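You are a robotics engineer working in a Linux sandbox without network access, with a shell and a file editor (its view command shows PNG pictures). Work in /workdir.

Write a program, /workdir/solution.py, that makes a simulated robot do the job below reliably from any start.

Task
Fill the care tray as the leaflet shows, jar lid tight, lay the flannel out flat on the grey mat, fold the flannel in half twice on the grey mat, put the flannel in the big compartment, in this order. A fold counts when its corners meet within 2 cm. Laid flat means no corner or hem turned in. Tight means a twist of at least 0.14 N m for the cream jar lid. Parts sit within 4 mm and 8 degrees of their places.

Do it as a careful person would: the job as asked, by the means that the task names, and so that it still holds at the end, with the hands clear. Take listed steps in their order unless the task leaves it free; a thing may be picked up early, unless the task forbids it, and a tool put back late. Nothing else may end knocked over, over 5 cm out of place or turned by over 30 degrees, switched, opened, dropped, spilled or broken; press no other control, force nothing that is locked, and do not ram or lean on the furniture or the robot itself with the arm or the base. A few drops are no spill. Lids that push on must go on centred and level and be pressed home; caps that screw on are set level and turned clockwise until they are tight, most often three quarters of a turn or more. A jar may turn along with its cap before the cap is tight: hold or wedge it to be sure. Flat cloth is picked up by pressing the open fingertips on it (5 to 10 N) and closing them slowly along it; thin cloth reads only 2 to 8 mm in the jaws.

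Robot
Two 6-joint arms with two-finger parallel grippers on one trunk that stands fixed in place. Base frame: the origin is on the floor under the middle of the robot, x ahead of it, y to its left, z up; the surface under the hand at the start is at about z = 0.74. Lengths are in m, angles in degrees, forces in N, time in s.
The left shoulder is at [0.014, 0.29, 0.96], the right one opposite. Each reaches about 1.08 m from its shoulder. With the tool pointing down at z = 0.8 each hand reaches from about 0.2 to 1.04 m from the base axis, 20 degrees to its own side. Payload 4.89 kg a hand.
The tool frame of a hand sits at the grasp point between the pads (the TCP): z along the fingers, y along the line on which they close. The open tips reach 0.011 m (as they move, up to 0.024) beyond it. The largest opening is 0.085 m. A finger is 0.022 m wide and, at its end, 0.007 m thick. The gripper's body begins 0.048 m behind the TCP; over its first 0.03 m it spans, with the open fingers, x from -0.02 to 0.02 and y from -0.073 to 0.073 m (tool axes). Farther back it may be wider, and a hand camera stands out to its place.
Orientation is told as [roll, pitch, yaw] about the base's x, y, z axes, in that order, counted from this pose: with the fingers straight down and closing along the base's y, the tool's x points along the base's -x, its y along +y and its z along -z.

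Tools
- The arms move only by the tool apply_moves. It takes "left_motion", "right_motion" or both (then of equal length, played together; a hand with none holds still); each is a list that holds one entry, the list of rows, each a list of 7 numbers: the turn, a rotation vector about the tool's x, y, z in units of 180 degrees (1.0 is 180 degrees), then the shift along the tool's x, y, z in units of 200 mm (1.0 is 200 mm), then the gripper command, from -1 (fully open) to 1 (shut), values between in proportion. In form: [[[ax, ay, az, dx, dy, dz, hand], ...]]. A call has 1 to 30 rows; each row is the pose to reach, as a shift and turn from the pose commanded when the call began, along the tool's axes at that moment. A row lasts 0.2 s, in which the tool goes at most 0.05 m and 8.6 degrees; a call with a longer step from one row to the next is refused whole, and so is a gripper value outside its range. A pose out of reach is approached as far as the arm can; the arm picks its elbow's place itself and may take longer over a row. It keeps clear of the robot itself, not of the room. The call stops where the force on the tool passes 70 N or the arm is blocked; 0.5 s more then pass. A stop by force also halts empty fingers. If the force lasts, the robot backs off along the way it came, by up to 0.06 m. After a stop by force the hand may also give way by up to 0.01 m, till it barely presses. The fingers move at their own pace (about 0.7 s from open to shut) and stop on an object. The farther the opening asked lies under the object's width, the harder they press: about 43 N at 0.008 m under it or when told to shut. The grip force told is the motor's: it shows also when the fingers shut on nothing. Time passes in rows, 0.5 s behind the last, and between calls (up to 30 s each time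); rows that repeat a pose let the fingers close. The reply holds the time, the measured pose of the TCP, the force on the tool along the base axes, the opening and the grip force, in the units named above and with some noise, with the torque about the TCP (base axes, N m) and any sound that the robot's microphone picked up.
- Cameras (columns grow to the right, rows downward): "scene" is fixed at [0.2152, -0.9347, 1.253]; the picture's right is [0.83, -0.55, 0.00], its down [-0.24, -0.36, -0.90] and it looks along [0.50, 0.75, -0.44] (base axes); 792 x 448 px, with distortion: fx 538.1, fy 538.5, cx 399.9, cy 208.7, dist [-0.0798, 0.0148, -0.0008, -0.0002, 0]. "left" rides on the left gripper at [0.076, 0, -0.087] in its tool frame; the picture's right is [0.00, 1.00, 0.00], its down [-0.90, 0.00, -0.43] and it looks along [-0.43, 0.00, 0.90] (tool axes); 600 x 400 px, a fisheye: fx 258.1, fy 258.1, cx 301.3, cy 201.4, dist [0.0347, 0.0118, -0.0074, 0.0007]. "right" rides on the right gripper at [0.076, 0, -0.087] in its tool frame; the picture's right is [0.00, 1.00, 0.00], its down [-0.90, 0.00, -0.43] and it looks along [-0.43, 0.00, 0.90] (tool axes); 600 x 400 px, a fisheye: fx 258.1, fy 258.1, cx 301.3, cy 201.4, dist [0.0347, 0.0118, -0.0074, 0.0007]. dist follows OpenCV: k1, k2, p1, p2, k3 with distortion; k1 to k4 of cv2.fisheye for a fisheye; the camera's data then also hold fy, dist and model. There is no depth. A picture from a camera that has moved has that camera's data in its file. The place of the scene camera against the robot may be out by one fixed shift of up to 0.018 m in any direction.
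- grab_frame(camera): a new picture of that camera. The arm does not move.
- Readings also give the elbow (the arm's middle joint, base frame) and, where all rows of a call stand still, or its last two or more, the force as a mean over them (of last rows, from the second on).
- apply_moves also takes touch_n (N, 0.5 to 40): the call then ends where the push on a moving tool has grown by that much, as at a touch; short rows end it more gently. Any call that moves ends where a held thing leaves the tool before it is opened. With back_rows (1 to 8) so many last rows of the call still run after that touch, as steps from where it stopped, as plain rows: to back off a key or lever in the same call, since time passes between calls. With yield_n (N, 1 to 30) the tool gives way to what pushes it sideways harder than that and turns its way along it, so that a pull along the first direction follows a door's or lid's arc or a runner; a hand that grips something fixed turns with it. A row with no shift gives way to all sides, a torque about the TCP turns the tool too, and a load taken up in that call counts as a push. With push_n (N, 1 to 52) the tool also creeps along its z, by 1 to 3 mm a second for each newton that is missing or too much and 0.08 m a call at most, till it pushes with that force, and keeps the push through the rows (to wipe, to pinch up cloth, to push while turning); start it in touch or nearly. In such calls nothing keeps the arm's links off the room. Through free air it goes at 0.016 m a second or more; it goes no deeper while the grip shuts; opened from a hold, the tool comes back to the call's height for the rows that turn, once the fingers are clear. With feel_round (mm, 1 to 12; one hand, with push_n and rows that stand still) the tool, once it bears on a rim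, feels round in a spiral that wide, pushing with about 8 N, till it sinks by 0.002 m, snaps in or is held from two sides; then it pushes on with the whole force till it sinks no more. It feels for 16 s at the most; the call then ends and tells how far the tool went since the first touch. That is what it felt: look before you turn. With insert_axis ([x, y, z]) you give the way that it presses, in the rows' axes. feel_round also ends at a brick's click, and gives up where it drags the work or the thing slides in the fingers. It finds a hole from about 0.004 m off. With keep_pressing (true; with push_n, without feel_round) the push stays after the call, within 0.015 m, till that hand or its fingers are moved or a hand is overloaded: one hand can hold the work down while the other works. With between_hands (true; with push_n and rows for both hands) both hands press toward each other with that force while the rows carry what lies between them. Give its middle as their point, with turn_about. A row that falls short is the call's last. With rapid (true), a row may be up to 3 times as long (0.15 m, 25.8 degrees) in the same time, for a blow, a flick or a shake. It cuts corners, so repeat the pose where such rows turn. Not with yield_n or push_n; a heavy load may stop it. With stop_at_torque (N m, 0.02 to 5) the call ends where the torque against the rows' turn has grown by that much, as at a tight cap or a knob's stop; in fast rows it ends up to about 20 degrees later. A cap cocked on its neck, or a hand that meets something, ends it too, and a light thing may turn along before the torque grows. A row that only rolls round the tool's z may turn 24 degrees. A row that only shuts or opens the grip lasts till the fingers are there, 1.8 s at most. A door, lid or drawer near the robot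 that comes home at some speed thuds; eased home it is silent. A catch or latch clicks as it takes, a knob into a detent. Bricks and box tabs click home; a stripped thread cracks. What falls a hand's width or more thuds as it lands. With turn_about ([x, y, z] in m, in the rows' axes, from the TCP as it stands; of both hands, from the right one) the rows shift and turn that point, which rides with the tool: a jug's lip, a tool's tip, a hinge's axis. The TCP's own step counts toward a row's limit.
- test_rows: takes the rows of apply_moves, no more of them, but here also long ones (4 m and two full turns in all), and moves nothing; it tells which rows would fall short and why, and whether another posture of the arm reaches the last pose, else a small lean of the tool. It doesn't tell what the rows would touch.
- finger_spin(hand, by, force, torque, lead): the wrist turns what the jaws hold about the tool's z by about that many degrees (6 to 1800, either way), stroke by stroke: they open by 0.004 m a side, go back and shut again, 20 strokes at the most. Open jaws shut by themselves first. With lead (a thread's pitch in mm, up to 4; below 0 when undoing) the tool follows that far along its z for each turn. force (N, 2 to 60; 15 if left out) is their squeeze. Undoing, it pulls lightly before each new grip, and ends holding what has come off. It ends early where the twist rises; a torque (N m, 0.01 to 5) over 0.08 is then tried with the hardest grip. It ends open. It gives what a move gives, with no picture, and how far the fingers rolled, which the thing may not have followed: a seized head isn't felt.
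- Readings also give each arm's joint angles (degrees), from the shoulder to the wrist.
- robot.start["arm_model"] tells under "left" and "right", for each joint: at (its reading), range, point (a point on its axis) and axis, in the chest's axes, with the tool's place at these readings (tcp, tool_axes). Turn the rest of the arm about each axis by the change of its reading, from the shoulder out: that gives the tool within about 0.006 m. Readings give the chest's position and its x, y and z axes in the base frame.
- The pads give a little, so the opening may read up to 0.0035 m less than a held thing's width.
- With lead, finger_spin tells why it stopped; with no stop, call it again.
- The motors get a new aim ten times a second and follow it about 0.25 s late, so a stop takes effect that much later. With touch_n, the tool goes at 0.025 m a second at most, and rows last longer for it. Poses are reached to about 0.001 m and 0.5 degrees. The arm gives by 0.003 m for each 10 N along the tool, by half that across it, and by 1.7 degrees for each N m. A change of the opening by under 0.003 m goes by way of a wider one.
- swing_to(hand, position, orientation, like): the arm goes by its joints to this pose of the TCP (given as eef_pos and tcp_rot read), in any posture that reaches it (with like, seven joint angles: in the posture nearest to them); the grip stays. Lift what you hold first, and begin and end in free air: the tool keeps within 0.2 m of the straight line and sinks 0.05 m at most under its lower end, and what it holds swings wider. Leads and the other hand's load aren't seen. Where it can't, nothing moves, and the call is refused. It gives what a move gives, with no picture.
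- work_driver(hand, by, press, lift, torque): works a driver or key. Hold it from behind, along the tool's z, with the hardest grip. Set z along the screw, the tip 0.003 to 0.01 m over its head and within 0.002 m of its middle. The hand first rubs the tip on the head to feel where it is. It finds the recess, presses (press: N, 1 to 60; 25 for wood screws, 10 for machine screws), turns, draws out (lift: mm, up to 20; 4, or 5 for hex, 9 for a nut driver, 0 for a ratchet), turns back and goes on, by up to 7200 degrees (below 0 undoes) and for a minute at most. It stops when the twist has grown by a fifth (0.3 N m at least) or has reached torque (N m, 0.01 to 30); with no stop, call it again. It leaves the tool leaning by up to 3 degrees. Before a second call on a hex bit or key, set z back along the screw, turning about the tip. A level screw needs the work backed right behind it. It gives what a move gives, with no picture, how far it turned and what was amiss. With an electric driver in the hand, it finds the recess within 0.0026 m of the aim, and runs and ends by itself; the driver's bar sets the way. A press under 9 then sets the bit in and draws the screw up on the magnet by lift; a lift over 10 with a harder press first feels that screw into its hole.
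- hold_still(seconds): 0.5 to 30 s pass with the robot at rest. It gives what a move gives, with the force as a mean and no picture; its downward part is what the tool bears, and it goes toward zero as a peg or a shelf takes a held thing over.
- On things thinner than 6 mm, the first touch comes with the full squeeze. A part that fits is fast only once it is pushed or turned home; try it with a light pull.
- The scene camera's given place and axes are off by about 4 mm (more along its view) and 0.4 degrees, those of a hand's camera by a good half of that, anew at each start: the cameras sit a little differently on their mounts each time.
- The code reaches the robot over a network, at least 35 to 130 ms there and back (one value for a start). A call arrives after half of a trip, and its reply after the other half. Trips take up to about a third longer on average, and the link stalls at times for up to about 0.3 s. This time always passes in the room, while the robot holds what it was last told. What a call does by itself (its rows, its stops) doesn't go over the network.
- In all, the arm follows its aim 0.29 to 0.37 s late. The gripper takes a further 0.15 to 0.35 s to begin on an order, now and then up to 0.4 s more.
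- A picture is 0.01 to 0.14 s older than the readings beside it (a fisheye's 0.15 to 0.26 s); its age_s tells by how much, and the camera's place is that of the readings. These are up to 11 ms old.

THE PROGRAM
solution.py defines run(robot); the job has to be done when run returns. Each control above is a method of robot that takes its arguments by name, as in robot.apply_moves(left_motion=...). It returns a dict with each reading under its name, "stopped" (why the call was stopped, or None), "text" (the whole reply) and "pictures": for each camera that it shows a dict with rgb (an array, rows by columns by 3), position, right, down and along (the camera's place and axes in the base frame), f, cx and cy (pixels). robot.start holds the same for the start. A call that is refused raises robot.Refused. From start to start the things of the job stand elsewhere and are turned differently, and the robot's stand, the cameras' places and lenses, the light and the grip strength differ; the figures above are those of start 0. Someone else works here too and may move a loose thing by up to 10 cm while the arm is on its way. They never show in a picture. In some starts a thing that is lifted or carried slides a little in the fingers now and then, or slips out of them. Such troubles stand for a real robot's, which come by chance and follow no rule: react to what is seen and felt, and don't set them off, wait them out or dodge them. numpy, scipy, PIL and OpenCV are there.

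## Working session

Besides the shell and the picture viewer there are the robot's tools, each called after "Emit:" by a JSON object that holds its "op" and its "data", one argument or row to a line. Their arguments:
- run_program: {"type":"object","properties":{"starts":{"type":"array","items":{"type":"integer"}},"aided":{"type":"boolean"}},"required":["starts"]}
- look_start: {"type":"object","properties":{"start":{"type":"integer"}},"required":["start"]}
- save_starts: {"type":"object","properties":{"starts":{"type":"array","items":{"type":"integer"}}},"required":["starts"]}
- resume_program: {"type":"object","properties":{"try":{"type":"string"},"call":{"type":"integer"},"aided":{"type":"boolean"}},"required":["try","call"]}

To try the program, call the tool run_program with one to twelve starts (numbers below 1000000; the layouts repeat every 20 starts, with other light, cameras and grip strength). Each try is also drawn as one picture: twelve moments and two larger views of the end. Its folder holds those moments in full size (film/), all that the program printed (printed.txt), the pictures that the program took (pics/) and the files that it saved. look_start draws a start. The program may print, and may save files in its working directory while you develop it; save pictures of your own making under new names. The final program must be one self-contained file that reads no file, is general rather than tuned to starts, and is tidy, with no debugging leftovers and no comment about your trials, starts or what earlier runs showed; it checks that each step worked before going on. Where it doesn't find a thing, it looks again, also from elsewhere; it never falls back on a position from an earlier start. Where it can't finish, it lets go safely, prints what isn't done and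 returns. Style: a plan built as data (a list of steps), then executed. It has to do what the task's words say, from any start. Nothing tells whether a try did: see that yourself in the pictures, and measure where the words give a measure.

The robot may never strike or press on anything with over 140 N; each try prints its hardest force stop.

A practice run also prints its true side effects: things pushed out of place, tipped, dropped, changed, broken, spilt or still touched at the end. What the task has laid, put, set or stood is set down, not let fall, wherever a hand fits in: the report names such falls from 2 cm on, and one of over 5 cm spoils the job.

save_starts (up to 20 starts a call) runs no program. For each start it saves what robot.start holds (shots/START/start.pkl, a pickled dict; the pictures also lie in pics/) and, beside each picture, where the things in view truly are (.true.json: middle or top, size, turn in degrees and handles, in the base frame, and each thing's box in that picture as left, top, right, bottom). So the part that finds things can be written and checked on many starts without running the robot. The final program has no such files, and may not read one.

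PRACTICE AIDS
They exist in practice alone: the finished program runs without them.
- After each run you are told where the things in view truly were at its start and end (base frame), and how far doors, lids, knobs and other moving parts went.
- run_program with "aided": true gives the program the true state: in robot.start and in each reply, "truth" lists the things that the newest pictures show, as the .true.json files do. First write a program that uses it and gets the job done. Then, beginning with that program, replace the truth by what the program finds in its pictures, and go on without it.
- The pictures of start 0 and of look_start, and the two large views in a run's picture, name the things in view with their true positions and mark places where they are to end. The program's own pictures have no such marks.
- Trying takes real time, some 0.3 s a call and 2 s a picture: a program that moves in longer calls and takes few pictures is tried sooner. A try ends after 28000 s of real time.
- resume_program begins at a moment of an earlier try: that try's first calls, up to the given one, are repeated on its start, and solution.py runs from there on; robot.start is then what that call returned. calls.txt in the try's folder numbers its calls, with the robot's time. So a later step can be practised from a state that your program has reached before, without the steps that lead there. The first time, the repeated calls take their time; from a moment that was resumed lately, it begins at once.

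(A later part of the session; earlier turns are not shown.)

```bash
cd /workdir && wc -l src/*.py dev/*.py && cat src/a_base.py src/c_job.py
```

```text
   222 src/a_base.py
   203 src/b_view.py
    87 src/c_job.py
   488 src/d_tray.py
   493 src/e_cloth.py
    46 dev/base.py
    24 dev/cam.py
    76 dev/devlib.py
    50 dev/exp.py
     6 dev/m1.py
     6 dev/m2.py
    11 dev/mont.py
    10 dev/pick.py
     8 dev/sheet.py
    15 dev/story.py
    21 dev/t1.py
    11 dev/t10.py
    28 dev/t2.py
    92 dev/t3.py
     6 dev/t4.py
    51 dev/t5.py
    14 dev/t6.py
    21 dev/t7.py
    11 dev/t8.py
    24 dev/t9.py
     7 dev/truth.py
  2031 total
"""Fill the shoe care tray as its leaflet shows, then flatten, fold and stow the flannel."""
from collections import namedtuple
from dataclasses import dataclass, field

import cv2
import numpy as np
from scipy.optimize import least_squares
from scipy.spatial.transform import Rotation

TABLE = 0.74
HANDS = ("left", "right")
SIDE = {"left": 1.0, "right": -1.0}
UP = np.array([0.0, 0.0, 1.0])


class Trouble(Exception):
    """Something did not go as intended."""


class Blocked(Trouble):
    """A hand did not get to where it was sent."""


# ---------------------------------------------------------------- geometry

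def unit(v):
    return np.asarray(v, float) / max(np.linalg.norm(v), 1e-9)


def across(v):
    """The plane vector v, turned left by a right angle."""
    return np.array([-v[1], v[0]])


def heading(degrees):
    return np.array([np.cos(np.radians(degrees)), np.sin(np.radians(degrees))])


def bearing(v):
    return float(np.degrees(np.arctan2(v[1], v[0])))


def wrap(degrees, period=360.0):
    return (degrees + period / 2) % period - period / 2


def at(xy, z):
    return np.array([xy[0], xy[1], z], float)


def turned(rotvec):
    return Rotation.from_rotvec(rotvec).as_matrix()


def yawed(degrees):
    return turned(UP * np.radians(degrees))


def angle_between(a, b):
    return float(np.degrees(Rotation.from_matrix(a.T @ b).magnitude()))


class Pose(namedtuple("Pose", "p R")):
    """A place and three axes."""

    def __matmul__(self, other):
        return Pose(self.p + self.R @ other.p, self.R @ other.R)

    def inverse(self):
        return Pose(-self.R.T @ self.p, self.R.T)

    def carry(self, points):
        return np.asarray(points, float) @ self.R.T + self.p

    def shifted(self, by):
        return Pose(self.p + by, self.R)

    def nudged(self, six):
        """Shifted by six[:3] and turned by six[3:], both in its own axes."""
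        return self @ Pose(np.asarray(six[:3], float), turned(six[3:]))

    def toward(self, other, share):
        """Part of the way to the other pose; the yaw never passes 180 degrees, where the wrist ends."""
        spin = other.yaw - self.yaw
        tilt = Rotation.from_matrix(self.R.T @ yawed(-spin) @ other.R).as_rotvec()
        return Pose(self.p + share * (other.p - self.p), yawed(share * spin) @ self.R @ turned(share * tilt))

    def turn_to(self, other):
        """How many degrees of turning that way takes."""
        return 4 * max(angle_between(self.toward(other, k / 4).R, self.toward(other, (k + 1) / 4).R) for k in range(4))

    @property
    def xy(self):
        return self.p[:2]

    @property
    def yaw(self):
        """The turn about the vertical, read off the y axis so that it also suits a tool."""
        return wrap(bearing(self.R[:2, 1]) - 90)


# ---------------------------------------------------------------- the arms

DOWN = np.diag([-1.0, 1.0, -1.0])
OPEN, SHUT = 0.085, 0.0
TIP = 0.023                 # from the grasp point to the tips of nearly shut fingers
ARM_LENGTH, WRIST_LINK, WRIST_OFFSET, WRIST_HEIGHT = 0.810, 0.1, 0.134, 0.242


def upright(xy, z, yaw=0.0):
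    """The tool pose with the fingers straight down."""
    return Pose(at(xy, z), yawed(yaw) @ DOWN)


class Arms:
    """Moves the hands through poses given in the base frame and keeps the newest readings."""

    def __init__(self, robot):
        self.robot = robot
        self.readings = dict(robot.start)
        self.opening = {hand: OPEN for hand in HANDS}
        chest = np.array(robot.start["chest position"])
        self.shoulder = {hand: chest + robot.start["arm_model"][hand]["point"][0] for hand in HANDS}

    def call(self, control, **arguments):
        try:
            reply = getattr(self.robot, control)(**arguments)
        except self.robot.Refused as refusal:
            raise Blocked(f"{control} was refused: {refusal}") from refusal
        self.readings.update(reply)
        return reply

    def pose(self, hand):
        turn = Rotation.from_euler("xyz", self.readings[hand + "_tcp_rot"], degrees=True)
        return Pose(np.array(self.readings[hand + "_eef_pos"], float), turn.as_matrix() @ DOWN)

    def width(self, hand):
        return self.readings[hand + "_width"]

    def force(self, hand):
        return np.array(self.readings[hand + "_force"], float)

    def reaches(self, hand, pose):
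        """Whether the arm is long enough for a pose with the fingers more or less down."""
        wrist = pose.p - WRIST_HEIGHT * pose.R[:, 2] - self.shoulder[hand]
        out = np.sqrt(max(wrist[:2] @ wrist[:2] - WRIST_OFFSET ** 2, 0.0))
        lean = pose.R[:2, 2] @ unit(wrist[:2])
        return np.hypot(out - WRIST_LINK * np.sqrt(1 - lean ** 2), wrist[2] - WRIST_LINK * lean) <= ARM_LENGTH

    def leaning(self, hand, pose):
        """The pose, with the fingers leant outward as far as it takes to reach it."""
        axis = at(-across(unit(pose.xy - self.shoulder[hand][:2])), 0)
        for degrees in range(0, 46):
            leant = Pose(pose.p, turned(axis * np.radians(degrees)) @ pose.R)
            if self.reaches(hand, leant):
                break
        return leant

    def rows(self, hand, origin, poses):
        """(pose, opening) pairs as the rows of a call that begins at origin."""
        rows = []
        for pose, opening in poses:
            step = origin.inverse() @ pose
            turn = Rotation.from_matrix(step.R).as_rotvec() / np.pi
            rows.append([*map(float, turn), *map(float, step.p / 0.2), float(1 - 2 * opening / OPEN)])
        return {hand + "_motion": [rows]}

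    def track(self, paths, step):
        """Paths of equal length, cut into rows. An entry is a pose or a new opening."""
        now = {hand: (self.pose(hand), self.opening[hand]) for hand in paths}
        track = {hand: [] for hand in paths}
        for entries in zip(*paths.values()):
            goal = {hand: (entry, now[hand][1]) if isinstance(entry, Pose) else (now[hand][0], entry)
                    for hand, entry in zip(paths, entries)}
            count = 1 + int(max(max(np.linalg.norm(goal[hand][0].p - now[hand][0].p) / step,
                                    now[hand][0].turn_to(goal[hand][0]) / 8.0) for hand in paths))
            for hand in paths:
                track[hand] += [(now[hand][0].toward(goal[hand][0], (k + 1) / count), goal[hand][1])
                                for k in range(count)]
            now = goal
        return track

    def move(self, step=0.045, **paths):
        """Free motion of one hand or both; raises Blocked unless they arrive."""
        track = self.track(paths, step)
        for first in range(0, len(next(iter(track.values()))), 30):
            part = {hand: poses[first:first + 30] for hand, poses in track.items()}
            reply = self.play(part)
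            for hand, poses in part.items():
                now, goal = self.pose(hand), poses[-1][0]
                if reply["stopped"] or np.linalg.norm(now.p - goal.p) > 0.012 or angle_between(now.R, goal.R) > 4:
                    raise Blocked(reply["stopped"] or f"the {hand} hand fell short")

    def play(self, track, **options):
        for hand, poses in track.items():
            options.update(self.rows(hand, self.pose(hand), poses))
            self.opening[hand] = poses[-1][1]
        return self.call("apply_moves", **options)

    def go(self, hand, *path, step=0.045):
        self.move(step, **{hand: path})

    def settle(self, hand, pose):
        """Goes to a pose and takes out what error is left."""
        for _ in range(3):
            self.go(hand, pose)
            now = self.pose(hand)
            if np.linalg.norm(now.p - pose.p) < 0.0005 and angle_between(now.R, pose.R) < 0.4:
                break

    def feel(self, hand, *path, step=0.004, **options):
        """One call that may end at a touch; tells why it stopped, if it did."""
        track = self.track({hand: path}, step)
        return self.play({hand: track[hand][:30]}, **options)["stopped"]

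    def passable(self, hand, *path):
        """Whether the arm can follow the path without meeting a limit or the robot itself."""
        poses = self.track({hand: path}, 0.15)[hand]
        poses = poses[::-1][::1 + len(poses) // 30][::-1]
        return "short" not in self.call("test_rows", **self.rows(hand, self.pose(hand), poses))["text"]


# ---------------------------------------------------------------- the job's state

MAT_SIZE, MAT_TOP = np.array([0.33, 0.35]), TABLE + 0.002
TRAY_SIZE = np.array([0.192, 0.336])
CAMERA_OUT, CAMERA_BACK = 0.076, 0.087


@dataclass
class Job:
    """The arms, and what has been learnt about the bench so far."""
    arms: Arms
    mount_error: dict = field(default_factory=lambda: {hand: np.zeros(6) for hand in HANDS})
    mat: Pose = None
    tray: Pose = None
    tray_home: Pose = None
    survey: list = field(default_factory=list)
    places: dict = field(default_factory=dict)
    seated: list = field(default_factory=list)
    cloth: object = None

    def view(self, hand):
        picture = self.arms.call("grab_frame", camera=hand)["pictures"][hand]
        return View(picture, self.arms.pose(hand), self.arms.opening[hand], self.mount_error[hand])

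    def viewpoint(self, hand, xy, height, yaw=0.0):
        """A tool pose whose camera is that high over the table and has the place in its clear field."""
        xy = xy + heading(yaw) * (CAMERA_OUT - 0.13 * height)
        return self.arms.leaning(hand, upright(xy, TABLE + height - CAMERA_BACK, yaw))

    def look(self, hand, xy, height, yaw=0.0):
        self.arms.go(hand, self.viewpoint(hand, xy, height, yaw), OPEN)
        return self.view(hand)

    def room_beside_tray(self, xy):
        local = (xy - self.tray.xy) @ yawed(self.tray.yaw)[:2, :2]
        return np.linalg.norm(np.maximum(np.abs(local) - TRAY_SIZE / 2, 0), axis=-1)

    def rest_pose(self, hand):
        y = 0.1 if self.mat is None else self.mat.p[1]
        return upright((0.48, y + SIDE[hand] * 0.48), 1.02)

    def park(self, *hands):
        """Lifts the hands and takes them to their own sides, out of each other's way."""
        paths = {}
        for hand in hands:
            now = self.arms.pose(hand)
            lifted = self.arms.leaning(hand, upright(now.xy, max(now.p[2], 0.93), now.yaw))
            paths[hand] = [lifted, self.rest_pose(hand)]
        if any(np.linalg.norm(self.arms.pose(hand).p - path[-1].p) > 0.03 for hand, path in paths.items()):
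            self.arms.move(**paths)


# ---------------------------------------------------------------- the mat

def spot_mat(views):
    chart = Chart(views, (0.3, -0.35), (1.1, 0.55), MAT_TOP, 0.005)
    light, red, blue = shades(chart.rgb)
    grey = (np.abs(red + 0.04) < 0.07) & (np.abs(blue + 0.05) < 0.08) & (light > 0.5) & (light < 1.15)
    a, b = MAT_SIZE / 2
    layers = [(grey, [(0, 0, a + 0.03, b + 0.03, -1.0), (0, 0, a, b, 1.0)]),
              (-1.0 * is_table(chart.rgb), [(0, 0, a, b, 1.0)])]
    score, xy, yaw = best_match(chart, layers, range(-15, 16, 3))
    return Pose(at(xy, MAT_TOP), yawed(yaw)) if score > 0.3 else None


def find_mat(job):
    """Finds the mat with the left camera, and with it that camera's error on its mount."""
    job.park("right")
    views = []
    for xy in ((0.68, 0.12), (0.75, 0.0), (0.6, 0.25)):
        views.append(job.look("left", np.array(xy), 0.42))
        mat = spot_mat(views)
        if mat is not None:
            break
    else:
        raise Trouble("the grey mat is not to be seen")
    job.mat = mat
    job.park("right")
    for offset, height, yaw in (((0, 0.06), 0.32, 70), ((-0.06, 0.03), 0.27, 0), ((0, -0.03), 0.32, -70)):
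        views.append(job.look("left", mat.xy + offset, height, yaw))
    fit = fit_outline(views, mat, rectangle(np.zeros(2), MAT_SIZE, 0, 0.008), greener_outside,
                      (0.02, 0.02, 0, 0, 0, 0.05), (0.015, 0.008, 0.004, 0.003), calibrate=True)
    if fit.support < 0.35:
        raise Trouble("the edges of the grey mat are unclear")
    job.mat, job.mount_error["left"] = fit.pose, fit.mount_error
```

```bash
cd /workdir && cat src/b_view.py
```

```text
# ---------------------------------------------------------------- pictures

TABLE_COLOUR = np.array([112.0, 138.0, 116.0], np.float32)


def balanced(rgb):
    """A picture's colours as they would be in plain light, judged by the green table top."""
    rgb = rgb.astype(np.float32)
    r, g, b = np.moveaxis(rgb, -1, 0)
    green = (g > 1.1 * r) & (g > 1.04 * b) & (g > 60)
    return rgb * (TABLE_COLOUR / np.median(rgb[green], axis=0)) if green.sum() > 500 else rgb


class View:
    """A picture of a hand's fisheye camera, with the place from which it was taken."""

    def __init__(self, picture, tool, opening, mount_error=np.zeros(6)):
        self.rgb = balanced(picture["rgb"])
        self.lens = picture["f"], picture["fy"], picture["cx"], picture["cy"], np.array(picture["dist"])
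        axes = Rotation.from_matrix(np.column_stack([picture[k] for k in ("right", "down", "along")]))
        self.told = Pose(np.array(picture["position"], float), axes.as_matrix())
        self.camera = self.told.nudged(mount_error)
        self.tool, self.opening = tool, opening

    def project(self, points, camera=None):
        fx, fy, cx, cy, k = self.lens
        x, y, z = np.moveaxis((camera or self.camera).inverse().carry(points), -1, 0)
        radius = np.hypot(x, y) + 1e-12
        angle = np.arctan2(radius, z)
        scale = angle * np.polyval([*k[::-1], 1.0], angle ** 2) / radius
        return np.stack([cx + fx * x * scale, cy + fy * y * scale], -1)

    def shows(self, points):
        """Which points lie inside the picture and are not hidden by the gripper."""
        u, v = np.moveaxis(self.project(points), -1, 0)
        height, width = self.rgb.shape[:2]
        seen = (u > 2) & (u < width - 3) & (v > 2) & (v < height - 3)
        seen &= np.hypot(u - width / 2, v - height / 2) < 0.49 * width
        eye = self.tool.inverse().carry(self.camera.p)
        ray = self.tool.inverse().carry(points) - eye
        for x in (0.014, 0.007, 0.0, -0.007, -0.014):
            share = (x - eye[0]) / np.minimum(ray[..., 0], -1e-6)
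            y, z = np.abs(eye[1] + share * ray[..., 1]), eye[2] + share * ray[..., 2]
            tips = 0.028 - 0.012 * (self.opening / OPEN) ** 2
            finger = (y > self.opening / 2 - 0.003) & (y < self.opening / 2 + 0.014 + 1.2 * (tips - z)) & (z < tips)
            seen &= ~((share < 1) & (finger | (z < -0.028)))
        return seen

    def sample(self, pixels):
        pixels = pixels.astype(np.float32)
        return cv2.remap(self.rgb, pixels[..., 0], pixels[..., 1], cv2.INTER_LINEAR, borderMode=cv2.BORDER_REPLICATE)


class Chart:
    """A level plane as one or more views show it; rows run along x and columns along y."""

    def __init__(self, views, low, high, z, cell):
        self.low, self.cell = np.array(low, float), cell
        x, y = (np.arange(a, b, cell) for a, b in zip(low, high))
        points = np.stack(np.broadcast_arrays(x[:, None], y[None, :], z), -1)
        self.xy = points[..., :2]
        self.rgb = np.zeros(points.shape, np.float32)
        nearest = np.full(points.shape[:2], np.inf)
        for view in views:
            distance = np.where(view.shows(points), np.linalg.norm(self.xy - view.camera.xy, axis=-1), np.inf)
            better = distance < nearest
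            self.rgb[better] = view.sample(view.project(points))[better]
            nearest = np.minimum(nearest, distance)
        self.seen = np.isfinite(nearest)

    def place(self, contour):
        """OpenCV's (column, row) points as (x, y)."""
        return self.low + np.asarray(contour, float).reshape(-1, 2)[:, ::-1] * self.cell


def shades(rgb):
    """Brightness against the table's, and the logarithms of red and of blue against green."""
    r, g, b = np.moveaxis(rgb + 6.0, -1, 0)
    return (r + g + b) / (TABLE_COLOUR.sum() + 18), np.log(r / g), np.log(b / g)


def is_table(rgb):
    light, red, blue = shades(rgb)
    return (red < -0.13) & (blue < -0.07) & (light > 0.4)


def stencil(boxes, yaw, cell, discs):
    """A turned correlation kernel; a box is (x, y, half x, half y, weight), and later ones cover earlier ones."""
    radius = int(max(np.hypot(abs(x) + a, abs(y) + b) for x, y, a, b, _ in boxes) / cell) + 1
    grid = np.moveaxis(np.mgrid[-radius:radius + 1, -radius:radius + 1], 0, -1) * cell @ yawed(yaw)[:2, :2]
    kernel = np.zeros(grid.shape[:2], np.float32)
    for x, y, a, b, weight in boxes:
        kernel[np.linalg.norm((grid - (x, y)) / (a, b), 2 if discs else np.inf, axis=-1) <= 1] = weight
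    return kernel / kernel.clip(0).sum()


def best_match(chart, layers, yaws, discs=False):
    """Where and how turned the (mask, boxes) layers fit best: score, place, yaw."""
    best = (-np.inf, None, None)
    for yaw in yaws:
        score = sum(cv2.filter2D((mask * chart.seen).astype(np.float32), -1, stencil(boxes, yaw, chart.cell, discs),
                                 borderType=cv2.BORDER_CONSTANT) for mask, boxes in layers)
        peak = np.unravel_index(score.argmax(), score.shape)
        if score[peak] > best[0]:
            best = (float(score[peak]), chart.xy[peak], yaw)
    return best


# ---------------------------------------------------------------- fitting outlines to edges

Outline = namedtuple("Outline", "points normals")


def circle(centre, radius, z, count=40):
    normals = np.array([at(heading(360 * k / count), 0) for k in range(count)])
    return Outline(at(centre, z) + radius * normals, normals)


def rectangle(centre, size, z, spacing=0.004, corner=0.003):
    points, normals = [], []
    for normal in np.array([[1.0, 0], [0, 1], [-1, 0], [0, -1]]):
        depth, half = np.abs(normal) @ size / 2, np.abs(across(normal)) @ size / 2 - corner
        for along in np.linspace(-half, half, int(2 * half / spacing) + 2):
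            points.append(at(centre + depth * normal + along * across(normal), z))
            normals.append(at(normal, 0))
    return Outline(np.array(points), np.array(normals))


def joined(*outlines):
    return Outline(*(np.concatenate(arrays) for arrays in zip(*outlines)))


def find_edges(view, pose, outline, span, contrast):
    """Searches across each point of the outline: which points have an edge, its pixel and its direction."""
    points, normals = pose.carry(outline.points), outline.normals @ pose.R.T
    middle = view.project(points)
    outward = (view.project(points + 0.001 * normals) - middle) / 0.001
    along = view.project(points + 0.001 * np.cross(pose.R[:, 2], normals)) - middle
    direction = along[:, ::-1] * (1, -1) / np.linalg.norm(along, axis=1, keepdims=True)
    scale = (outward * direction).sum(1, keepdims=True)
    direction, scale = direction * np.sign(scale), np.abs(scale)
    reach = max(span * np.median(scale), 2.0)
    steps = np.arange(-reach - 2, reach + 2.01, 0.5)
    profile = view.sample(middle[:, None] + steps[None, :, None] * direction[:, None])
    profile = cv2.GaussianBlur(profile, (5, 1), 1.2)
    strength = contrast(profile[:, 4:], profile[:, :-4])
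    peak = (strength * (1 - 0.3 * (steps[2:-2] / reach) ** 2))[:, 1:-1].argmax(1) + 1
    a, b, c = (strength[np.arange(len(peak)), peak + k] for k in (-1, 0, 1))
    offset = steps[2:-2][peak] + 0.25 * np.clip((a - c) / np.minimum(a - 2 * b + c, -1e-6), -2, 2)
    shown = view.shows(points + span * normals) & view.shows(points - span * normals)
    found = shown & (b > 4) & (b >= a) & (b >= c)
    return shown, found, middle + offset[:, None] * direction, direction


def leaves_background(outside, inside):
    def unlike(colours):
        return 60 * np.tanh(np.linalg.norm(colours - outside[:, -1:], axis=-1) / 60)

    return unlike(inside) - unlike(outside)


def brighter_outside(outside, inside):
    return (outside - inside).mean(-1)


def greener_outside(outside, inside):
    return (outside - inside) @ np.array([-1.0, 1.5, -0.5], np.float32)


Fit = namedtuple("Fit", "pose support mount_error")


def fit_outline(views, pose, outline, contrast, slack, spans, calibrate=False):
    """Moves the outline onto the edges in the views.

    slack holds how far each of the six shifts and turns is expected to go, 0 for not at all. With
    calibrate, the camera's error on its mount is solved for as well. support is the share of the
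    outline's visible points that end on an edge.
    """
    slack = np.concatenate([slack, np.repeat([0.004, 0.008], 3) * calibrate])
    free = slack > 0
    state = np.zeros(12)

    def misfit(values, edges):
        state[free] = values * slack[free]
        points = pose.nudged(state[:6]).carry(outline.points)
        gaps = [((view.project(points[found], view.told.nudged(state[6:]) if calibrate else None)
                  - pixels[found]) * directions[found]).sum(1)
                for view, (_, found, pixels, directions) in zip(views, edges)]
        return np.concatenate([*gaps, 0.3 * values])

    values = np.zeros(free.sum())
    for span in spans:
        edges = [find_edges(view, pose.nudged(state[:6]), outline, span, contrast) for view in views]
        values = least_squares(misfit, values, args=(edges,), loss="cauchy", f_scale=max(0.5, 200 * span)).x
        gaps = misfit(values, edges)[:-len(values)]
        if calibrate:
            for view in views:
                view.camera = view.told.nudged(state[6:])
    shown = sum(edge[0].sum() for edge in edges)
    return Fit(pose.nudged(state[:6]), (np.abs(gaps) < 1.2).sum() / max(shown, 20), state[6:])
```

```bash
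cd /workdir && cat src/d_tray.py
```

```text
# ---------------------------------------------------------------- the tray and its parts

INSERT_TOP, POCKET_FLOOR, RIM, COMPARTMENT_FLOOR = 0.029, 0.020, 0.032, 0.006
INSERT, INSERT_SIZE = np.array([0.0, 0.092, 0.0]), np.array([0.18, 0.138])
COMPARTMENT, COMPARTMENT_SIZE = np.array([0.0, -0.072, 0.0]), np.array([0.18, 0.18])
PLAY = 0.003                # by so much a pocket is wider than its part
LEAFLET_REACH = 0.24        # so far to the right of the mat's middle the leaflet behind it may show
BENCH_WIDTH = 0.655         # from the middle of the mat to the board of other work on the right


def between(values, low, high):
    return (values > low) & (values < high)


def black(light, red, blue):
    return (between(red, -0.08, 0.1) & between(blue, -0.17, 0.03)) * np.interp(light, (0.65, 0.8, 1.3, 1.6), (1, 0.7, 0.6, 0))


def brown(light, red, blue):
    return between(blue, -0.7, -0.03) * np.interp(red, (0.04, 0.1, 0.22, 0.32), (0, 0.5, 0.6, 1))


def ochre(light, red, blue):
    return (blue < -0.47) & between(red, -0.12, 0.29) & (light > 0.7)


def beech(light, red, blue):
    return between(blue, -0.48, -0.23) & between(red, -0.04, 0.27) & (light > 1.05)


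def white(light, red, blue):
    return (between(red, -0.1, 0.09) & between(blue, -0.35, 0.04)) * np.interp(light, (1.1, 1.5), (0, 1))


def azure(light, red, blue):
    return (blue > 0.05) & (red < -0.13)


@dataclass(frozen=True)
class Part:
    """A thing for the tray. Its pose is that of the middle of its underside."""
    name: str
    size: tuple
    band: tuple             # from what height to what height it shows that size
    height: float
    symmetry: int           # the turn after which it looks the same; 0 if it is round
    colour: object
    pocket: tuple           # in the tray's frame
    grip_height: float      # where the fingertips go

    def outline(self, z, grown=0.0, centre=(0.0, 0.0)):
        if not self.symmetry:
            return circle(centre, (self.size[0] + grown) / 2, z)
        return rectangle(np.array(centre), np.add(self.size, grown), z, 0.003, 0.004)

    def distance(self, pose, xy):
        """How far places are from its footprint."""
        local = (xy - pose.xy) @ yawed(pose.yaw)[:2, :2]
        if not self.symmetry:
            return np.linalg.norm(local, axis=-1) - self.size[0] / 2
        return np.linalg.norm(np.maximum(np.abs(local) - np.array(self.size) / 2, 0), axis=-1)


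BLACK_TIN = Part("black polish tin", (0.054, 0.054), (0.014, 0.0225), 0.023, 0, black, (-0.0561, 0.0598), 0.012)
BROWN_TIN = Part("brown polish tin", (0.054, 0.054), (0.014, 0.0225), 0.023, 0, brown, (0.0561, 0.0598), 0.012)
SUEDE = Part("suede block", (0.021, 0.05), (0.001, 0.0255), 0.026, 180, ochre, (0.0, 0.0598), 0.012)
BRUSH = Part("horsehair brush", (0.1, 0.034), (0.018, 0.03), 0.032, 180, beech, (-0.0299, 0.1298), 0.014)
JAR = Part("shoe cream jar", (0.044, 0.044), (0.006, 0.034), 0.044, 90, white, (0.0591, 0.1282), 0.015)
LID = Part("cream jar lid", (0.041, 0.041), (0.0, 0.0135), 0.014, 0, azure, JAR.pocket, 0.003)
PARTS = (BLACK_TIN, BROWN_TIN, SUEDE, BRUSH, JAR, LID)
CREAM = circle((0.0, 0.0), 0.0152, JAR.height)


def pockets(parts):
    return joined(*(part.outline(INSERT_TOP, PLAY, part.pocket) for part in parts))


def tray_edges(job):
    """The edges of the tray that are darker on their inner side, or would be if it were inside out."""
    border = rectangle(INSERT[:2], INSERT_SIZE, INSERT_TOP + 0.001, 0.008)
    empty = [part for part in PARTS if part is not LID and part not in job.seated]
    return joined(Outline(border.points, -border.normals), *([pockets(empty)] if empty else []))


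def spot_tray(job, views):
    chart = Chart(views, job.mat.xy + (-0.5, -BENCH_WIDTH), job.mat.xy + (0.5, 0.2), TABLE + RIM, 0.004)
    light, red, blue = shades(chart.rgb)
    beige = between(red, -0.06, 0.14) & between(blue, -0.36, -0.12) & (light > 0.9)
    wood = between(red, 0.1, 0.5) & (light < 1.15)
    insert, compartment = (*INSERT[:2], *INSERT_SIZE / 2), (*COMPARTMENT[:2], *COMPARTMENT_SIZE / 2)
    layers = [(beige, [(*compartment, -1.0), (*insert, 1.0)]),
              (wood, [(*insert, -1.0), (*compartment, 1.0)]),
              (-1.0 * is_table(chart.rgb), [(0, 0, *TRAY_SIZE / 2, 1.0)])]
    _, _, yaw = best_match(chart, layers, range(0, 360, 12))
    score, xy, yaw = best_match(chart, layers, np.arange(yaw - 10, yaw + 11, 2))
    return Pose(at(xy, TABLE), yawed(yaw)) if score > 0.8 else None


def fit_tray(job, views, pose, first_span, calibrate=False):
    spans = [span for span in (0.012, 0.006, 0.003, 0.002) if span <= first_span]
    lift = 0.0 if calibrate else 0.0005
    return fit_outline(views, pose, tray_edges(job), brighter_outside, (0.01, 0.01, lift, 0.004, 0.004, 0.05), spans, calibrate)


def survey(job, attempt=0):
    """Pictures of the right side of the bench; further attempts look from other sides."""
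    job.park("left")
    yaw, shift = ((0, 0.0), (60, 0.06), (-60, -0.06))[attempt % 3]
    offsets = np.array([(-0.06, -0.2), (-0.22, -0.42), (-0.02, -0.45), (0.17, -0.4)]) + (0, shift)
    job.survey = [job.look("right", job.mat.xy + offset, 0.4, yaw) for offset in offsets]
    return job.survey


def find_tray(job):
    """Finds the tray with the right camera; the first time also that camera's error on its mount."""
    calibrate = job.tray is None
    for attempt in range(3):
        rough = spot_tray(job, survey(job, attempt))
        if rough is None:
            continue
        middle = rough.carry(INSERT)[:2]
        looks = ((0.0, 0.3, -80), (0.05, 0.21, 0), (0.05, 0.21, 80)) if calibrate else ((0.0, 0.24, 0),)
        views = [job.look("right", middle - back * heading(yaw), height, yaw) for back, height, yaw in looks]
        fit = fit_tray(job, views, rough, 0.012, calibrate)
        log('TRAY', fit.pose.p, fit.pose.yaw, fit.support, fit.mount_error)
        if fit.support > 0.55:
            job.tray = fit.pose
            if calibrate:
                job.mount_error["right"] = fit.mount_error
            return
    raise Trouble("the care tray is not to be seen")


def follow_tray(job, view):
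    """Brings the tray's pose up to date from a close view; tells whether it still was about there."""
    fit = fit_tray(job, [view], job.tray, 0.003)
    log('FOLLOW', (job.tray.inverse() @ fit.pose).carry(INSERT) - INSERT, fit.support)
    if fit.support > 0.45:
        job.tray = fit.pose
    return fit.support > 0.45


def seat_of(job, part):
    """The pose that a part has in its pocket."""
    return job.tray @ Pose(at(part.pocket, POCKET_FLOOR), np.eye(3))


def ground(job, xy):
    """The height of whatever a part at this place stands on."""
    local = job.tray.inverse().carry(at(xy, 0))
    if job.room_beside_tray(xy) == 0:
        return job.tray.p[2] + (INSERT_TOP if local[1] > 0.02 else COMPARTMENT_FLOOR)
    return MAT_TOP if (np.abs(xy - job.mat.xy) < MAT_SIZE / 2).all() else TABLE


# ---------------------------------------------------------------- finding the parts

def spot_part(job, part, views, low, high, in_tray=True):
    """The best match of a part's colour and shape in a region, over all views that show it: score and pose."""
    charts = [Chart([view], low, high, TABLE + part.band[1], 0.002) for view in views]
    chart = Chart(views, low, high, TABLE + part.band[1], 0.002)
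    colour = np.max([part.colour(*shades(each.rgb)) * each.seen * 1.0 for each in charts], 0)
    table = np.max([is_table(each.rgb) * each.seen * 1.0 for each in charts], 0)
    for other in job.seated:
        colour[other.distance(seat_of(job, other), chart.xy) < 0.008] = 0
    if not in_tray:
        colour[job.room_beside_tray(chart.xy) == 0] = 0
    colour[(chart.xy[..., 0] > job.mat.p[0] + MAT_SIZE[0] / 2) & (chart.xy[..., 1] > job.mat.p[1] - LEAFLET_REACH)] = 0
    a, b = np.array(part.size) / 2
    ring, gap, body = ((0, 0, a + more, b + more) for more in (0.02, 0.008, 0.0))
    layers = [(colour, [(*ring, -0.6), (*gap, 0.0), (*body, 1.0)]),
              (0.4 * table, [(*ring, 1.0), (*gap, 0.0), (*body, -1.5)])]
    score, xy, yaw = best_match(chart, layers, range(0, part.symmetry or 1, 6), not part.symmetry)
    return score, Pose(at(xy, ground(job, xy)), yawed(yaw))


def silhouette(part, pose, view):
    """The part's outline as a camera sees it: its top, but its foot where a side faces the camera."""
    top = part.outline(part.band[1])
    facing = ((pose.inverse().carry(view.camera.p) - top.points) * top.normals).sum(1) > 0
    return Outline(top.points - np.outer(facing, UP) * np.ptp(part.band), top.normals)


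def fit_part(part, view, pose, slack, spans):
    for span in spans:
        fit = fit_outline([view], pose, silhouette(part, pose, view), leaves_background, slack, [span])
        pose = fit.pose
    return fit


def spot_on_bench(job, part, views, in_tray=False):
    return spot_part(job, part, views, job.mat.xy + (-0.48, -BENCH_WIDTH), job.mat.xy + (0.5, 0.15), in_tray)


def note_places(job):
    """Notes where the newest survey shows the parts that are still to be put in."""
    for part in PARTS:
        score, pose = spot_on_bench(job, part, job.survey)
        job.places[part] = pose if score > 0.8 and part not in job.seated else None


def search(job, part):
    """Looks over the bench, from more and more sides, until the part shows."""
    views = []
    for attempt in range(3):
        views += survey(job, attempt)
        note_places(job)
        for in_tray in (False, True)[:attempt + 1]:
            score, pose = spot_on_bench(job, part, views, in_tray)
            log('SEARCH', part.name, attempt, in_tray, score, pose.p)
            if score > (0.6 if attempt else 0.8):
                return pose
    raise Trouble(f"the {part.name} is not to be seen")


# ---------------------------------------------------------------- moving the parts

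HOVER = 0.04                # from the fingertips to the top of a part while it is looked at
SPARE = 0.014               # by so much the jaws are wider than a part on the way down


def tip_length(opening):
    return TIP - 0.056 + np.sqrt(0.057 ** 2 - (opening / 2 - 0.006) ** 2)


def jaw_width(part, pose, tool):
    """The part's width along the line on which the fingers close."""
    return part.size[int(abs(pose.R[:, 1] @ tool.R[:, 1]) > 0.7)]


def clearance(job, part, tool, width):
    """How much room the fingers have beside the tray and the other parts."""
    fingers = tool.carry([(x, side * (width + SPARE) / 2 + side * y, 0.015)
                          for x in (-0.011, 0, 0.011) for y in (0.0, 0.01) for side in (-1, 1)])[:, :2]
    others = {**job.places, **{other: seat_of(job, other) for other in job.seated}}
    gaps = [other.distance(pose, fingers).min() for other, pose in others.items()
            if pose is not None and other is not part and (other, part) != (JAR, LID)]
    if job.room_beside_tray(tool.xy) > 0:
        gaps += [job.room_beside_tray(fingers).min(), fingers[:, 1].min() - job.mat.p[1] + BENCH_WIDTH + 0.005]
    return min(gaps + [0.02])


def rate(job, part, pose, tool, yaw):
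    """The lower, the better a tool pose suits for holding the part there."""
    if not job.arms.reaches("right", tool.shifted(0.09 * UP)) or abs(tool.yaw) > 135:
        return np.inf
    room = clearance(job, part, tool, jaw_width(part, pose, tool))
    return angle_between(tool.R, upright(tool.xy, 0, tool.yaw).R) / 8 + abs(tool.yaw - yaw) / 90 - room / 0.004 + 10 * (room < 0.002)


def choose_grip(job, part, pose, yaw):
    """The tool pose for taking a part: clear of its neighbours, and pitched only as far as the reach asks for."""
    turns = range(0, 360, 15 if not part.symmetry else 180 if max(part.size) > OPEN else 90)
    grips = []
    for turn in turns:
        for pitch in np.radians(np.arange(-36, 37, 3)):
            axes = yawed(turn + (pose.yaw if part.symmetry else 0)) @ turned((0, pitch, 0)) @ DOWN
            tips = pose.p + UP * (part.grip_height + 0.008 * abs(np.sin(pitch)))
            grips.append(Pose(tips - tip_length(jaw_width(part, pose, Pose(tips, axes))) * axes[:, 2], axes))
    grip = min(grips, key=lambda tool: rate(job, part, pose, tool, yaw))
    if rate(job, part, pose, grip, yaw) == np.inf:
        raise Trouble(f"the {part.name} is out of reach")
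    return grip


def travel(job, goal, z, *more, step=0.045):
    """Takes the right hand to a pose by way of a level path at least that high."""
    arms = job.arms
    now = arms.pose("right")
    z = max(z, min(now.p[2], goal.p[2]))
    over = [arms.leaning("right", Pose(at(pose.xy, max(z, pose.p[2])), pose.R)) for pose in (now, goal)]
    arms.go("right", *over, goal, *more, step=step)


def sight(job, part):
    """Hovers over the part until it shows where it was thought to be; gives its pose and the grip for it."""
    arms = job.arms
    pose = job.places.get(part)
    for _ in range(6):
        pose = pose or search(job, part)
        grip = choose_grip(job, part, pose, arms.pose("right").yaw / 2)
        travel(job, grip.shifted(UP * (part.height - part.grip_height + HOVER)), 0.86, OPEN)
        view = job.view("right")
        score, rough = spot_part(job, part, [view], pose.xy - 0.13, pose.xy + 0.13, job.room_beside_tray(pose.xy) == 0)
        fit = fit_part(part, view, rough, (0.01, 0.01, 0, 0, 0, 0.2 * bool(part.symmetry)), (0.006, 0.003, 0.002))
        log('SIGHT', part.name, score, fit.support, fit.pose.p, fit.pose.yaw, err(job, part, fit.pose))
        if score < 0.45 or fit.support < 0.3:
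            pose = None
            continue
        moved, pose = np.linalg.norm(fit.pose.xy - pose.xy), fit.pose
        job.places[part] = pose
        if moved < 0.012:
            return pose, choose_grip(job, part, pose, grip.yaw)
    raise Trouble(f"the {part.name} does not show clearly")


def holds(job, width):
    return job.arms.opening["right"] == SHUT and abs(job.arms.width("right") - width + 0.0015) < 0.0035


def take(job, part):
    """Picks the part up; gives its pose in the tool's frame."""
    arms = job.arms
    pose, grip = sight(job, part)
    width = jaw_width(part, pose, grip)
    above = grip.shifted(UP * (part.height - part.grip_height + 0.012))
    arms.go("right", width + SPARE, above, above, step=0.02)
    touched = arms.feel("right", grip, touch_n=6)
    if touched and arms.pose("right").p[2] > grip.p[2] + 0.004:
        raise Trouble(f"the fingers met something on their way down to the {part.name}")
    arms.go("right", SHUT)
    if not holds(job, width):
        raise Trouble(f"the {part.name} was not caught")
    held = arms.pose("right").inverse() @ pose
    return Pose(held.p * (1, 0, 1), grip.R.T @ pose.R)


def choose_release(job, part, held, seat):
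    """The tool pose that brings the held part to its seat, in the best of the turns that look the same."""
    tools = [seat @ Pose(np.zeros(3), yawed(turn)) @ held.inverse() for turn in range(0, 360, part.symmetry or 15)]
    yaw = job.arms.pose("right").yaw
    return min(tools, key=lambda tool: rate(job, part, tool @ held, tool, yaw))


def see_held(job, part, held, view):
    """The part's pose in the tool's frame as the hand camera shows it: it may have slid or swung between the pads."""
    tool = job.arms.pose("right")
    sideways = abs(held.R[1, 0]) > 0.7 or not part.symmetry
    frame = held if part.symmetry else Pose(held.p, turned((0, np.arctan2(-held.R[0, 2], -held.R[2, 2]), 0)) @ DOWN)
    slack = (0, 0.003, 0.003, 0.03, 0, 0) if part.symmetry and sideways else (0.003, 0, 0.003, 0, 0.03, 0)
    fit = fit_part(part, view, tool @ frame, slack, (0.005, 0.003, 0.002))
    log('HELD', part.name, fit.support, 'expected', err(job, part, tool @ held), 'seen', err(job, part, fit.pose), (tool @ held).inverse().carry(fit.pose.p))
    return tool.inverse() @ fit.pose if fit.support > 0.6 and P.get('see_held') else held


def carry_over(job, part, held, seat, depth):
    """Brings the held part just over its seat; gives the tool pose at which it will sit there."""
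    arms = job.arms
    width = jaw_width(part, held, Pose(np.zeros(3), np.eye(3)))
    tallest = max([job.tray.p[2] + POCKET_FLOOR + other.height for other in job.seated] + [TABLE + JAR.height])
    for _ in range(3):
        release = choose_release(job, part, held, seat())
        hover = release.shifted(UP * max(depth + 0.012, tallest + 0.008 - seat().p[2]))
        travel(job, hover, hover.p[2] + 0.004, step=0.03)
        if not holds(job, width):
            raise Trouble(f"the {part.name} slipped out of the fingers")
        view = job.view("right")
        held = see_held(job, part, held, view)
        if follow_tray(job, view):
            return choose_release(job, part, held, seat())
        find_tray(job)
    raise Trouble("the care tray does not stay in place")


def release(job):
    arms = job.arms
    arms.go("right", min(arms.width("right") + 0.009, OPEN))
    arms.go("right", arms.pose("right").shifted(0.035 * UP), step=0.015)


def put_in(job, part, held):
    """Lowers the held part into its pocket, feeling for it if it lands on the rim."""
    arms = job.arms
    depth = INSERT_TOP - POCKET_FLOOR
    seated = carry_over(job, part, held, lambda: seat_of(job, part), depth)
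    arms.settle("right", seated.shifted(UP * (depth + 0.005)))
    arms.feel("right", seated.shifted(-0.002 * UP), step=0.002, touch_n=4)
    high = arms.pose("right").p[2] - seated.p[2]
    log('PUT', part.name, high)
    if high > 0.005:
        down = -arms.pose("right").R[2]
        arms.play({"right": [(arms.pose("right"), SHUT)] * 3}, push_n=8, feel_round=5, insert_axis=[*map(float, down)])
    release(job)


def see_seated(job, part):
    """The part's pose in its seat's frame as seen from straight above, or None where it does not show."""
    arms, seat = job.arms, seat_of(job, part)
    yaw = arms.pose("right").yaw
    travel(job, arms.leaning("right", upright(seat.xy + 0.045 * heading(yaw), seat.p[2] + part.height + 0.06, yaw)), 0, OPEN)
    view = job.view("right")
    follow_tray(job, view)
    seat = seat_of(job, part)
    fit = fit_part(part, view, seat, (0.004, 0.004, 0.006, 0, 0, 0.1 * bool(part.symmetry)), (0.005, 0.003, 0.002))
    log('SEATED', part.name, fit.support, (seat.inverse() @ fit.pose).p, (seat.inverse() @ fit.pose).yaw, err(job, part, seat))
    job.places[part] = fit.pose if fit.support > 0.4 else None
    return seat.inverse() @ fit.pose if fit.support > 0.4 else None


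def set_aside(job, part):
    """After a mishap: sets the part down where it came from, if it is still held, and lifts the hand."""
    arms = job.arms
    if arms.opening["right"] == SHUT and arms.width("right") > 0.01 and job.places.get(part) is not None:
        now = arms.pose("right")
        above = Pose(at(job.places[part].xy, min(now.p[2], job.places[part].p[2] + 0.055)), now.R)
        travel(job, above, now.p[2])
        arms.feel("right", above.shifted(-0.06 * UP), touch_n=4)
    release(job)


def seat_part(job, part):
    for _ in range(4):
        try:
            put_in(job, part, take(job, part))
            job.seated.append(part)
            offset = see_seated(job, part)
            if P.get('trust') or offset and np.linalg.norm(offset.xy) < 0.0035 and offset.p[2] < 0.004 and abs(offset.yaw) < 7:
                job.places[part] = None
                return
            job.seated.remove(part)
        except Trouble as trouble:
            log('TROUBLE', trouble)
            set_aside(job, part)
    raise Trouble(f"the {part.name} does not sit in its pocket")


def yellower_inside(outside, inside):
    return (inside - outside) @ np.array([0.5, 0.5, -1.0], np.float32)


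def see_neck(job):
    """The jar's pose in the tray's frame, going by the cream in its neck."""
    arms, seat = job.arms, seat_of(job, JAR)
    yaw = np.clip(arms.pose("right").yaw, -90, 90)
    travel(job, arms.leaning("right", upright(seat.xy + 0.045 * heading(yaw), seat.p[2] + JAR.height + 0.06, yaw)), 0.86, OPEN)
    view = job.view("right")
    follow_tray(job, view)
    fit = fit_outline([view], seat_of(job, JAR), CREAM, yellower_inside, (0.003, 0.003, 0, 0, 0, 0), (0.004, 0.002))
    log('NECK', fit.support, err(job, JAR, fit.pose))
    return job.tray.inverse() @ (fit.pose if fit.support > 0.6 else seat_of(job, JAR))


def screw_lid(job):
    arms = job.arms
    jar = see_neck(job)
    held = take(job, LID)
    on_neck = carry_over(job, LID, held, lambda: (job.tray @ jar).shifted(UP * (JAR.height - 0.004)), 0.004)
    arms.settle("right", on_neck.shifted(0.009 * UP))
    arms.feel("right", on_neck.shifted(-0.008 * UP), step=0.0015, touch_n=3)
    log('LID', arms.pose("right").p[2] - on_neck.p[2]); job.view("right"); log(job.arms.robot.truth[LID.name])
    now = arms.pose("right")
    if angle_between(now.R, upright(now.xy, 0, now.yaw).R) > 2:
        level = upright((now @ held).xy, (now @ held).p[2] + LID.grip_height + tip_length(LID.size[0]), now.yaw)
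        arms.go("right", LID.size[0] + 0.01, level, step=0.005)
    for _ in range(3):
        reply = arms.call("finger_spin", hand="right", by=720, force=P['spinf'], torque=P['torque'], lead=P['lead'])
        arms.opening["right"] = arms.width("right")
        log(reply["text"][:400]); job.view("right"); log(job.arms.robot.truth[LID.name], job.arms.robot.truth[JAR.name], job.arms.robot.truth['care tray'])
        if reply["stopped"] or "torque" in reply["text"]:
            break
    release(job)


# ---------------------------------------------------------------- sliding the tray

def slide_tray(job, goal):
    """Slides the tray to a place by the wall of the big compartment that faces most along the way."""
    arms, tray = job.arms, job.tray
    way = at(goal - tray.xy, 0)
    half = TRAY_SIZE / 2 - 0.003
    walls = [((0.0, -half[1], 0.0), 0), ((half[0], -0.01, 0.0), 90), ((-half[0], -0.01, 0.0), 90)]
    place, turn = max(walls, key=lambda wall: abs(heading(tray.yaw + wall[1] + 90) @ unit(way[:2])) + wall[0][0] * tray.R[1, 0])
    grip = upright(tray.carry(place), tray.p[2] + RIM - 0.016 + TIP, wrap(tray.yaw + turn, 180))
    grip = arms.leaning("right", grip)
    job.park("left")
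    travel(job, grip.shifted(0.028 * UP), 0.87, 0.026)
    if not arms.feel("right", grip, touch_n=6):
        arms.go("right", SHUT)
        if arms.width("right") > 0.002:
            arms.go("right", grip.shifted(way), step=0.008)
    arms.go("right", 0.02)
    arms.go("right", arms.pose("right").shifted(0.05 * UP), step=0.015)
    find_tray(job)


def tray_overlap(job):
    """How far the tray reaches to the left of the line that leaves the hands room on the mat."""
    corners = job.tray.carry([(x * TRAY_SIZE[0] / 2, y * TRAY_SIZE[1] / 2, 0) for x in (-1, 1) for y in (-1, 1)])
    return corners[:, 1].max() - (job.mat.p[1] - MAT_SIZE[1] / 2)


def clear_mat(job):
    """Slides the tray off the mat, if it stands on it."""
    for _ in range(3):
        if tray_overlap(job) < 0.005:
            return
        slide_tray(job, job.tray.xy - (0, tray_overlap(job) + 0.015))
    raise Trouble("the care tray still stands on the grey mat")
```

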